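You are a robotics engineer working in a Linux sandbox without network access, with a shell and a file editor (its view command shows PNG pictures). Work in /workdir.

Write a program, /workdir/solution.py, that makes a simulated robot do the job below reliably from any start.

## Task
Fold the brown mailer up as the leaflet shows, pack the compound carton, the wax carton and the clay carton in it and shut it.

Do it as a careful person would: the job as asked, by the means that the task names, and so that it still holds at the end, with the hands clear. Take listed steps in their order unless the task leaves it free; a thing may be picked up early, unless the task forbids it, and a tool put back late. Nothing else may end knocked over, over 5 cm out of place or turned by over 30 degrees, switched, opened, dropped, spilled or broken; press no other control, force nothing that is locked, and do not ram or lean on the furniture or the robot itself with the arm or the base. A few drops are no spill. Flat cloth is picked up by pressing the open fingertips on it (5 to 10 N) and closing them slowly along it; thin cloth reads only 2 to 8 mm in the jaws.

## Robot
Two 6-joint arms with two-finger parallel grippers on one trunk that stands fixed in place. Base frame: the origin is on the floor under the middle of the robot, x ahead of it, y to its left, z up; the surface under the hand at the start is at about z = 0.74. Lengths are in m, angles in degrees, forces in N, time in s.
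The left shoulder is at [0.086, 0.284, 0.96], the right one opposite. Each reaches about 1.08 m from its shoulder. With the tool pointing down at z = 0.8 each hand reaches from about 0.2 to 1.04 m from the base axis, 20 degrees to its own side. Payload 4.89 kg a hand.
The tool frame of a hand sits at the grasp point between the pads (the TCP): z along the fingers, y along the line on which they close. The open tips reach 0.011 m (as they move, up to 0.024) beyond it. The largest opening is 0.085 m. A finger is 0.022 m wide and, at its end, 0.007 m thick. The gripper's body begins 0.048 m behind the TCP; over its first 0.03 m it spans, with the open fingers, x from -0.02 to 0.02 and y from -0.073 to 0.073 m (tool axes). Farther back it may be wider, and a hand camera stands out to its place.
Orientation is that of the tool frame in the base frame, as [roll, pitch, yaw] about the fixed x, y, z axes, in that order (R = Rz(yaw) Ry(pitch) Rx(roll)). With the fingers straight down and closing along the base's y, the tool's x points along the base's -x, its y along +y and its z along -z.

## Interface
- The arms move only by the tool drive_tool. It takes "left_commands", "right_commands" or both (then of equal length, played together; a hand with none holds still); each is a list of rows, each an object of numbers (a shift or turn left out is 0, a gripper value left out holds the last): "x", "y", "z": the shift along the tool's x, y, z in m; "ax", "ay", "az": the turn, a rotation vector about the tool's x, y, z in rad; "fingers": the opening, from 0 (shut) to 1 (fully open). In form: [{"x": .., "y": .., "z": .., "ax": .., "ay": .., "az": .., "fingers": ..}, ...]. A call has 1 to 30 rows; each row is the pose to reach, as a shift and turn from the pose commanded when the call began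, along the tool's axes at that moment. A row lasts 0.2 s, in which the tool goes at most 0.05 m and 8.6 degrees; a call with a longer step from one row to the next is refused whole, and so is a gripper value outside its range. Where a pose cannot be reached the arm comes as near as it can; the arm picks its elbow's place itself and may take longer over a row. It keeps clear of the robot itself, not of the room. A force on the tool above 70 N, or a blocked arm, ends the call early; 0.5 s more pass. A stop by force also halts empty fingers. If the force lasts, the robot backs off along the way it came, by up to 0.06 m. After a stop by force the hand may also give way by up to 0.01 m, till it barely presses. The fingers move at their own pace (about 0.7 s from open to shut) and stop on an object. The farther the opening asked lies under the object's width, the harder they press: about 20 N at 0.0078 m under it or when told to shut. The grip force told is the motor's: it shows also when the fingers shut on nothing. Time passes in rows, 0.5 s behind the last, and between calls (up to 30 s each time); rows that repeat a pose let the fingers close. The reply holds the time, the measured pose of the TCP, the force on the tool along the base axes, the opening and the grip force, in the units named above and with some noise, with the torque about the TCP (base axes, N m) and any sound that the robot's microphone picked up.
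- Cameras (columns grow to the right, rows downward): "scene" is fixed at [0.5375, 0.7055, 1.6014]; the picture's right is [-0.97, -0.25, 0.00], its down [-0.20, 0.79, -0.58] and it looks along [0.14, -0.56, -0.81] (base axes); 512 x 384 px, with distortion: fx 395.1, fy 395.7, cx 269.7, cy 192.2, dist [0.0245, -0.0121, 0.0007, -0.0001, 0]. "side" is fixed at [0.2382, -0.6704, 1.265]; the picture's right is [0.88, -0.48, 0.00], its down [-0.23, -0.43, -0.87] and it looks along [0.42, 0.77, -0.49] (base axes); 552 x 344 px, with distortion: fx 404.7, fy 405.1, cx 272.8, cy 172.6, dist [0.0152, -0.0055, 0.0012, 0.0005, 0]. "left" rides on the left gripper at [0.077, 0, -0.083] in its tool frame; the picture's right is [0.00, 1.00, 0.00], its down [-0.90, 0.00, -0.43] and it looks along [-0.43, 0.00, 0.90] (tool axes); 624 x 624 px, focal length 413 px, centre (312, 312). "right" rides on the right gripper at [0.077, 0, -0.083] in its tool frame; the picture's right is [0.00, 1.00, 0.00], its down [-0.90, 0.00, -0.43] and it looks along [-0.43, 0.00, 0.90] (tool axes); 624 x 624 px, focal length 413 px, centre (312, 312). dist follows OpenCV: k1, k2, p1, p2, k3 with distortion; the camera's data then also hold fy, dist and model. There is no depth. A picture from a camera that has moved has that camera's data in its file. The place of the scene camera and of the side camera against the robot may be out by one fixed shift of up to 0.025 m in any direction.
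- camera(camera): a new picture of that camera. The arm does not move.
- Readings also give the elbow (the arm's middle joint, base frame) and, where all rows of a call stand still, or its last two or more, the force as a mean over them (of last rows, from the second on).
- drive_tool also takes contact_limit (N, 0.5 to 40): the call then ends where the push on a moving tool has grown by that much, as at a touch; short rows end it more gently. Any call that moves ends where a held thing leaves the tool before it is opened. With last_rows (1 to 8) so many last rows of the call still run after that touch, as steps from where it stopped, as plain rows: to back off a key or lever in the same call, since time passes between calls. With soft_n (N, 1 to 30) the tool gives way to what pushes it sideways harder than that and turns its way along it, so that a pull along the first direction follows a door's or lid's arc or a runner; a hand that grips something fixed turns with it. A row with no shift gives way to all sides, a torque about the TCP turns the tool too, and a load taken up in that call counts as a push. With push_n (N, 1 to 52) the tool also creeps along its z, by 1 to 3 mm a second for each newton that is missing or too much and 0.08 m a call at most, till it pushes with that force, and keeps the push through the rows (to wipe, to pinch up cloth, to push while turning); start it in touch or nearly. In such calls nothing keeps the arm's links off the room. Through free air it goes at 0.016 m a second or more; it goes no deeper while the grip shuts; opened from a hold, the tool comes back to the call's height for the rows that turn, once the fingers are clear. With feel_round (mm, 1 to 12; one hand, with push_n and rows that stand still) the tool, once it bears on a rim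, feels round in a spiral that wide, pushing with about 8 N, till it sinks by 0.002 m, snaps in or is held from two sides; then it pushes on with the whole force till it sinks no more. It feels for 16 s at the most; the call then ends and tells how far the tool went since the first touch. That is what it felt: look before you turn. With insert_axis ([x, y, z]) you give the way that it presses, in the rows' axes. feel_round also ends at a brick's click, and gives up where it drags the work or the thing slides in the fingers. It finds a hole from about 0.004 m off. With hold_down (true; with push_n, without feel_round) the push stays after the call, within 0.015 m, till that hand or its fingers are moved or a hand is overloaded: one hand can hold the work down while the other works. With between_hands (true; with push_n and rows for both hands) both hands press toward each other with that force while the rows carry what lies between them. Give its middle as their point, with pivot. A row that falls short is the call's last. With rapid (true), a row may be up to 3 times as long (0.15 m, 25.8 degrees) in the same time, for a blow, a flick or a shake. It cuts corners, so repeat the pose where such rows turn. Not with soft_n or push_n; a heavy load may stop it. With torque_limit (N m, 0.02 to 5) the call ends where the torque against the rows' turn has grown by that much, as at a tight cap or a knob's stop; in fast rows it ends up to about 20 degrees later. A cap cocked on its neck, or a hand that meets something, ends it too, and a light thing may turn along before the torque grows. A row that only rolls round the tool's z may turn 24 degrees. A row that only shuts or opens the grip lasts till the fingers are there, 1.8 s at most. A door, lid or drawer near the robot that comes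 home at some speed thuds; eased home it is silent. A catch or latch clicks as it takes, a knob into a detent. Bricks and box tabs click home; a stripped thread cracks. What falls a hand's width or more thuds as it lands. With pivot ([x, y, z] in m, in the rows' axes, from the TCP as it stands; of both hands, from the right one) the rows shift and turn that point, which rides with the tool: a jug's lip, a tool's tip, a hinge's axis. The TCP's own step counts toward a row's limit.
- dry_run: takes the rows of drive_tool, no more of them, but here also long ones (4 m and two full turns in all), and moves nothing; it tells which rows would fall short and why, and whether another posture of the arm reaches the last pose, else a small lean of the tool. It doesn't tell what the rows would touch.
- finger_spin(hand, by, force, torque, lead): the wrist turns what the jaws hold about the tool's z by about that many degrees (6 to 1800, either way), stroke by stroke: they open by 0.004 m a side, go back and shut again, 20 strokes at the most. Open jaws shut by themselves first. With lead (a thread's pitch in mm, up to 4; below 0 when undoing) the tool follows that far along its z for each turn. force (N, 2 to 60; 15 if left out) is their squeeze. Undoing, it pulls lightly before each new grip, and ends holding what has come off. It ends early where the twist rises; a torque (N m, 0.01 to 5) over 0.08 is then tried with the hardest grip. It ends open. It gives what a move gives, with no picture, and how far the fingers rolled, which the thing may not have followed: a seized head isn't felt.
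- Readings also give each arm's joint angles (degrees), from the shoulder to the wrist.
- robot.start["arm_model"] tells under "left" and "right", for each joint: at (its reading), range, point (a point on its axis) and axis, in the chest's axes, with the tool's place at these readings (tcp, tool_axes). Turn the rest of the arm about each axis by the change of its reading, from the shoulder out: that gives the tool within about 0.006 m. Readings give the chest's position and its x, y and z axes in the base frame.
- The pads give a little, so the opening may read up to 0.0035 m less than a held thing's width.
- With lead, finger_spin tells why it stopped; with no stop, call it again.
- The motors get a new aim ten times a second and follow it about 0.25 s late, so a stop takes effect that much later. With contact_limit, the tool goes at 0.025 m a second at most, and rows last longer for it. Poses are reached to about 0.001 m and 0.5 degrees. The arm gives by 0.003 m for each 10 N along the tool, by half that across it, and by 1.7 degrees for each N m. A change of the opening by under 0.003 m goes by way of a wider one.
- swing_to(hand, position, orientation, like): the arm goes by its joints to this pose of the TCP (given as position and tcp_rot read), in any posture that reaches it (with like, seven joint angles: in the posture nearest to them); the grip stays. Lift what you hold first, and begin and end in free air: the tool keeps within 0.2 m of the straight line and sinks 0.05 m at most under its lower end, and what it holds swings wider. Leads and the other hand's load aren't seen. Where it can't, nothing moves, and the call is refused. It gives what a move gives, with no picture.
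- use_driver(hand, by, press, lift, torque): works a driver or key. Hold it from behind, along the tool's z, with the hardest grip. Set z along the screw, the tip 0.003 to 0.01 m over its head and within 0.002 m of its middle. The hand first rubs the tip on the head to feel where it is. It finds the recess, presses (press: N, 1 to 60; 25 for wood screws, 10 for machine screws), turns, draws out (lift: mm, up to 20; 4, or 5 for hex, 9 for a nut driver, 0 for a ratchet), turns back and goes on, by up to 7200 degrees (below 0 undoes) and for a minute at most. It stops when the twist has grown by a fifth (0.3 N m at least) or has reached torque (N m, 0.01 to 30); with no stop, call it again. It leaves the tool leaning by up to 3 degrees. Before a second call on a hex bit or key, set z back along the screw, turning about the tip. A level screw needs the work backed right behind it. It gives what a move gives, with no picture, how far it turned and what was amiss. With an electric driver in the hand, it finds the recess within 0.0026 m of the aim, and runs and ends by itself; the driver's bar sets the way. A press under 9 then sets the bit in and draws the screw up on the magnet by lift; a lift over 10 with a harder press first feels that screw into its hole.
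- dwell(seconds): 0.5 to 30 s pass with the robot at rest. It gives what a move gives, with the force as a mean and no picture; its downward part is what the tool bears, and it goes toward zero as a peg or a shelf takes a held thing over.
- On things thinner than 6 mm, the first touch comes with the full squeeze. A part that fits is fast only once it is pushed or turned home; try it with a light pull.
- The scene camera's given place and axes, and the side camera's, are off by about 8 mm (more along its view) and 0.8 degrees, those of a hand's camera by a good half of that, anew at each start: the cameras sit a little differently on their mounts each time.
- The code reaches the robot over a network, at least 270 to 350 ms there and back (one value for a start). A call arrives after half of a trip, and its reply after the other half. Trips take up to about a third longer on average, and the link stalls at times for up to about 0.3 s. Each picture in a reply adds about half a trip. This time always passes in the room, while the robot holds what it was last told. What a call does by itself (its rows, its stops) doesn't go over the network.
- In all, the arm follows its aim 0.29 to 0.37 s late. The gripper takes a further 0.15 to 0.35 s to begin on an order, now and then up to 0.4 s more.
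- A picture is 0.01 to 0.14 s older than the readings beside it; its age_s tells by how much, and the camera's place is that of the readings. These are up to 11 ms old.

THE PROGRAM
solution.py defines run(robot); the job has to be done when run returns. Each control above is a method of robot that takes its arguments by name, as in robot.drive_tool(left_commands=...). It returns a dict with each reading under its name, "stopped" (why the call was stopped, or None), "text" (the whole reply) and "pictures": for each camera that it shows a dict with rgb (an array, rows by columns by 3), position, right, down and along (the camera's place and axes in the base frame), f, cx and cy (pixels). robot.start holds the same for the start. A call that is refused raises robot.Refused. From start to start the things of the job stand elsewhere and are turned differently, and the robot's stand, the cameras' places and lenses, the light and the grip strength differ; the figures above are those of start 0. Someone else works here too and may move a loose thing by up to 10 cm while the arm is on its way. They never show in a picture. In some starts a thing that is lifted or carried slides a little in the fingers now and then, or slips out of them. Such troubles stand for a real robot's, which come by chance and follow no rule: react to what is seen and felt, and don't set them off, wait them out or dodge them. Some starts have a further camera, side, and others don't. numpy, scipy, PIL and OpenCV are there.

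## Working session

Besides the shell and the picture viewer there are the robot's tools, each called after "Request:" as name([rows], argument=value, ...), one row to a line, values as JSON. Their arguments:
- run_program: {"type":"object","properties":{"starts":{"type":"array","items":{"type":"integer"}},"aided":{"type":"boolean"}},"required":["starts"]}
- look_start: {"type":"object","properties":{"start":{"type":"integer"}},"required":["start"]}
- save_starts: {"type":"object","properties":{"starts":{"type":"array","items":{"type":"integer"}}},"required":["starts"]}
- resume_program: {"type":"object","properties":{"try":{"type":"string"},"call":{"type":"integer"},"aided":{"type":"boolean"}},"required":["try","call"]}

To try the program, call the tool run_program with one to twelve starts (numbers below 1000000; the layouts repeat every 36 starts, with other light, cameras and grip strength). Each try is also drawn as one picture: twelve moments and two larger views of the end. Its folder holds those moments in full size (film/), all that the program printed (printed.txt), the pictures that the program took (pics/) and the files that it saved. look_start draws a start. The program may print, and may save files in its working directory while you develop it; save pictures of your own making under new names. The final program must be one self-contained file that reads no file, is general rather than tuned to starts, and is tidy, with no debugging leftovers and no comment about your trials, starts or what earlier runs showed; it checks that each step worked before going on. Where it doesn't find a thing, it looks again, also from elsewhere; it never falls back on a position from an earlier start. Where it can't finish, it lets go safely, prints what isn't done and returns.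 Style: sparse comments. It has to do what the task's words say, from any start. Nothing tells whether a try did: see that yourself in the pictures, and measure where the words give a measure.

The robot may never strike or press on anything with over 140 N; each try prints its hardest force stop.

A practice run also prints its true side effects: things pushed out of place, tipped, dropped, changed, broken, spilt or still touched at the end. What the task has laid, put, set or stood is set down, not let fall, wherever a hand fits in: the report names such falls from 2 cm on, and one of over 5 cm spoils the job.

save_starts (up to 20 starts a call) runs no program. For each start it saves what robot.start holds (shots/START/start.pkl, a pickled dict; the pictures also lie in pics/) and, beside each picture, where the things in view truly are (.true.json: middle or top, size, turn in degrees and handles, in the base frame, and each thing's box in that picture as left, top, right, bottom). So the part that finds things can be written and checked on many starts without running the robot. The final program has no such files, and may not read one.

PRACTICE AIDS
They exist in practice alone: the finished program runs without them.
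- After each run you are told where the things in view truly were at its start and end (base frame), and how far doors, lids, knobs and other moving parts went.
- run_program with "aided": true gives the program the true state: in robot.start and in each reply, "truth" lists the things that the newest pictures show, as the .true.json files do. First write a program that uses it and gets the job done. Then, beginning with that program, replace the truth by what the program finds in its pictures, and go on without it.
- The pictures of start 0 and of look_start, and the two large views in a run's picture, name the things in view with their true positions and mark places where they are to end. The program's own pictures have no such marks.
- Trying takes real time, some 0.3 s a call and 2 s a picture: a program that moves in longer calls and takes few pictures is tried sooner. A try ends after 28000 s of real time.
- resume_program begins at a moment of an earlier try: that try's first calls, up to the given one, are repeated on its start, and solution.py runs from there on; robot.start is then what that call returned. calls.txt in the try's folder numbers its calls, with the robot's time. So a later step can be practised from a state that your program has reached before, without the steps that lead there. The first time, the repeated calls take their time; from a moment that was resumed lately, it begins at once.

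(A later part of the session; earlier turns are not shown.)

View /workdir/dev/m.png

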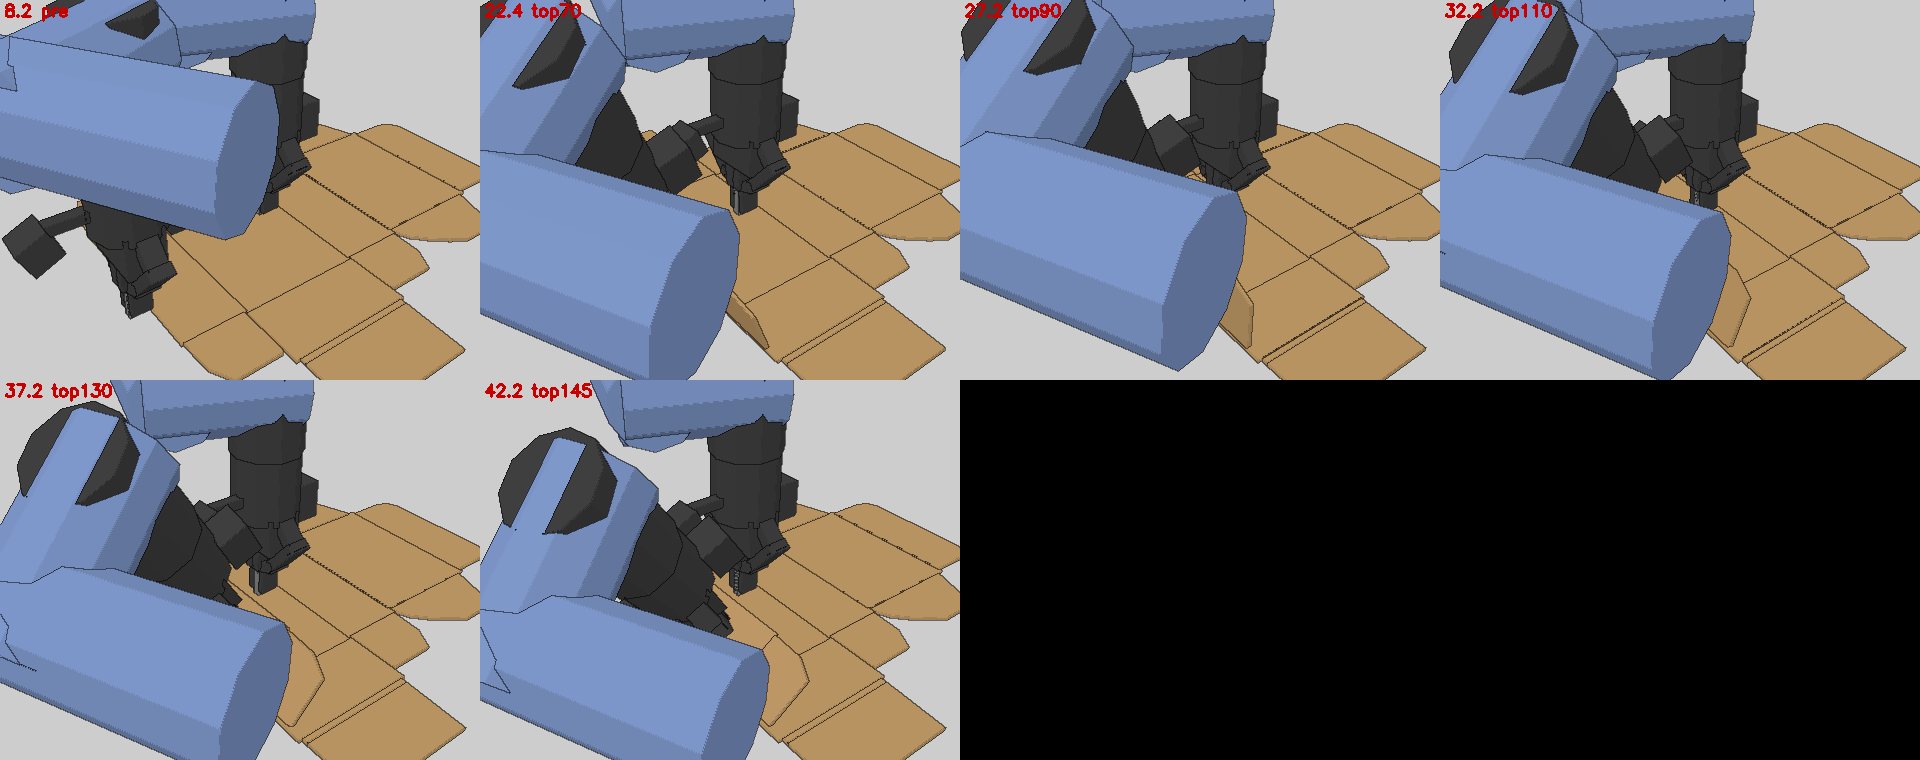

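```bash
cd /workdir; ls; ls dev; wc -l dev/*.py
```

```text
dev
pics
runs
shots
solution.py
start0
e1.py
geo.py
lib0.py
m.png
maps.py
mont.py
sim.py
t.py
   38 dev/e1.py
   24 dev/geo.py
  108 dev/lib0.py
   20 dev/maps.py
   20 dev/mont.py
  307 dev/sim.py
  146 dev/t.py
  663 total
```

```bash
cd /workdir; cat dev/lib0.py; cat dev/e1.py
```

```text
import numpy as np, cv2
from scipy.spatial.transform import Rotation as Rot
np.set_printoptions(precision=4, suppress=True, linewidth=200)
HANDS = ('left', 'right')
TIP = 0.0232

def unit(v):
    v = np.asarray(v, float); return v / np.linalg.norm(v)

def frame(z, y):
    z = unit(z); y = unit(np.asarray(y, float) - np.dot(y, z) * z)
    return np.column_stack([np.cross(y, z), y, z])

def rot(axis, deg):
    return Rot.from_rotvec(unit(axis) * np.radians(deg)).as_matrix()

DOWN = frame([0, 0, -1], [0, 1, 0])

class Rig:
    def __init__(self, robot):
        self.robot = robot
        self.last = robot.start
        self.cmd = {}
        for h in HANDS:
            self.sync(h)
    def measured(self, h):
        return np.array(self.last[h + '_position']), Rot.from_euler('xyz', self.last[h + '_tcp_rot'], degrees=True).as_matrix()
    def tip(self, h):
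        p, R = self.measured(h); return p + TIP * R[:, 2]
    def sync(self, h):
        self.cmd[h] = self.measured(h)
    def play(self, paths, **kw):
        """paths: hand -> list of (p, R, fingers)"""
        n = max(len(v) for v in paths.values())
        paths = {h: v + [v[-1]] * (n - len(v)) for h, v in paths.items()}
        for k in range(0, n, 30):
            args = {}
            for h, v in paths.items():
                pc, Rc = self.cmd[h]
                rows = []
                for q, Q, f in v[k:k + 30]:
                    d = Rc.T @ (q - pc); a = Rot.from_matrix(Rc.T @ Q).as_rotvec()
                    r = dict(zip(('x', 'y', 'z', 'ax', 'ay', 'az'), map(float, [*d, *a])))
                    if f is not None: r['fingers'] = float(f)
                    rows.append(r)
                args[h + '_commands'] = rows
            self.last = self.robot.drive_tool(**args, **kw)
            for h, v in paths.items():
                self.cmd[h] = v[k:k + 30][-1][:2]
            if self.last['stopped'] or 'push_n' in kw:
                if self.last['stopped'] and 'as much as was asked' not in self.last['stopped']: print('   STOP', self.last['stopped'])
                for h in (HANDS if self.last['stopped'] else paths): self.sync(h)
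                break
        return self.last
    def path(self, h, pts, fingers=None, step=0.045, turn=8.0):
        """pts: list of (tip, R)"""
        p0, R0 = self.cmd[h]; t0 = p0 + TIP * R0[:, 2]
        out = []
        for t, R in pts:
            R = R0 if R is None else R
            t = np.array(t, float)
            rv = Rot.from_matrix(R0.T @ R).as_rotvec()
            n = max(1, int(np.ceil(np.linalg.norm(t - t0) / step - 1e-6)), int(np.ceil(np.degrees(np.linalg.norm(rv)) / turn - 1e-6)))
            for k in range(1, n + 1):
                Q = R0 @ Rot.from_rotvec(rv * k / n).as_matrix()
                out.append((t0 + (t - t0) * k / n - TIP * Q[:, 2], Q, fingers))
            t0, R0 = t, R
        return out
    def go(self, h, t, R=None, fingers=None, step=0.045, turn=8.0, wait=0, **kw):
        v = self.path(h, [(t, R)], fingers, step, turn)
        return self.play({h: v + v[-1:] * wait}, **kw)
    def via(self, h, pts, fingers=None, step=0.045, turn=8.0, wait=0, **kw):
        v = self.path(h, pts, fingers, step, turn)
        return self.play({h: v + v[-1:] * wait}, **kw)
    def both(self, L, Rr, fingers=None, step=0.045, turn=8.0, wait=0, **kw):
        a = self.path('left', L, fingers, step, turn); b = self.path('right', Rr, fingers, step, turn)
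        return self.play({'left': a + a[-1:] * wait, 'right': b + b[-1:] * wait}, **kw)
    def look(self, c):
        r = self.robot.camera(camera=c); self.truth = r.get('truth'); return r['pictures'][c]

SHORT = {'front wall': 'F', 'back wall': 'B', 'lid': 'Lid', 'tuck flap': 'Tk', 'left front ear': 'lfe', 'right front ear': 'rfe', 'left back ear': 'lbe', 'right back ear': 'rbe',
         'left outer wall': 'lO', 'right outer wall': 'rO', 'left wall top': 'lT', 'right wall top': 'rT', 'left inner wall': 'lI', 'right inner wall': 'rI', 'left lid wing': 'lW', 'right lid wing': 'rW'}
def things(r):
    t = r.get('truth') or []
    if isinstance(t, dict): t = t['things']
    return {x['name']: x for x in t}
def angles(r):
    T = things(r)
    s = ' '.join(f"{v}{T['brown mailer ' + k]['now']:.0f}" for k, v in SHORT.items() if 'brown mailer ' + k in T and abs(T['brown mailer ' + k]['now']) > 0.5)
    m = T.get('brown mailer')
    if m: s += f" | {m['centre']} {m['yaw']} t{m['tilt']}"
    return s
class Box:
    def __init__(self, c, yaw):
        self.c = np.array([c[0], c[1], 0.74]); self.R = rot([0, 0, 1], yaw); self.yaw = yaw
    def __call__(self, x, y, z):
        return self.c + self.R @ np.array([x, y, z]) / 1000
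    def inv(self, p):
        return self.R.T @ (np.asarray(p) - self.c) * 1000
def true_box(r):
    m = things(r)['brown mailer']; return Box(m['centre'], m['yaw'])
def log(g, B, tag='', snap=False, **kw):
    if snap and type(g.robot).__name__ == 'Sim': g.robot.snap(tag, **kw)
    r = g.last
    s = f"{r['time_s']:6.1f} {tag:10s}"
    for h in HANDS:
        s += f" {h[0]}{np.round(B.inv(g.tip(h)), 1).tolist()} f{np.round(B.R.T @ r.get(h + '_mean force', r[h + '_wrist_force']), 1).tolist()}"
    print(s, '|', angles(r), ('SOUND ' + str({k: v for k, v in r.items() if 'sound' in k or 'heard' in k})) if any('sound' in k or 'heard' in k for k in r) else '')

def run(robot):
    g = Rig(robot)
    B = true_box(robot.start)
    F = lambda: things(g.last)['brown mailer front wall']['now']
    g.both([(B(-20, 50, 30), DOWN)], [(B(50, -175, 30), DOWN)], fingers=0)
    g.go('left', B(-20, 50, 4), wait=1)
    g.go('left', g.tip('left'), wait=7, push_n=45, hold_down=True); log(g, B, 'hold')
    def lean(t, side=0):
        return B.R @ rot([0,1,0], side) @ rot([1,0,0], t) @ frame([0,0,-1],[-1,0,0])
    def at(r, a, t, X=40, z0=1.5, side=0):
        R = lean(t, side)
        a = np.radians(a)
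        return B(X, -69 - r*np.cos(a), z0 + r*np.sin(a)) + 0.011*R[:,0], R
    for N in (11, 16):
        B = true_box(g.last)
        g.via('right', [(B(40, -165, 20), lean(0)), (B(40, -158, 3), lean(0))], wait=1)
        g.go('right', B(40, -158, -10), step=0.0015, contact_limit=3)
        zt = B.inv(g.tip('right'))[2]
        g.go('right', B(40, -156, zt + 0.2), wait=6, push_n=N, insert_axis=[-1, 0, 0]); log(g, B, 'pre',1)
        for a0, a1 in [(0, 6), (6, 12), (12, 18), (18, 26), (26, 36), (36, 50)]:
            t0 = g.tip('right')
            pts = [(t0 + at(75, a, 0)[0] - at(75, a0, 0)[0], lean(0)) for a in np.linspace(a0, a1, 3)[1:]]
            am = np.radians((a0+a1)/2)
            g.via('right', pts, step=0.02, wait=3, push_n=N, insert_axis=[-np.cos(am), 0, np.sin(am)]); log(g, B, f'a{a1}')
            if F() < 3: break
        g.go('right', B(40, -175, 60), lean(0), wait=1); log(g, B, 'off')
        if F() > 8: break
    else:
        return
    g.via('right', [(B(40, -175, 15), lean(25)), at(78, 5, 25, side=15)], step=0.02)
    g.via('right', [at(60, 20, 25, side=15)], step=0.005)
    for top in [70, 90, 110, 130, 145]:
        g.via('right', [at(60, a, 25 if a<90 else 25 + (a-90)*0.2, side=15) for a in list(range(max(20, top - 48), top, 8)) + [top]], step=0.02, wait=4); log(g, B, f'top{top}',1)
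        g.via('right', [at(60, a, 25 if a<90 else 25 + (a-90)*0.2, side=15) for a in range(top, max(20, top - 57), -8)], step=0.02, wait=2); log(g, B, f'back')
    g.go('right', B(60, -200, 80), lean(0)); log(g, B, 'off')
    g.last = robot.dwell(seconds=10); log(g, B, 'dwell')
    g.look('side')
```

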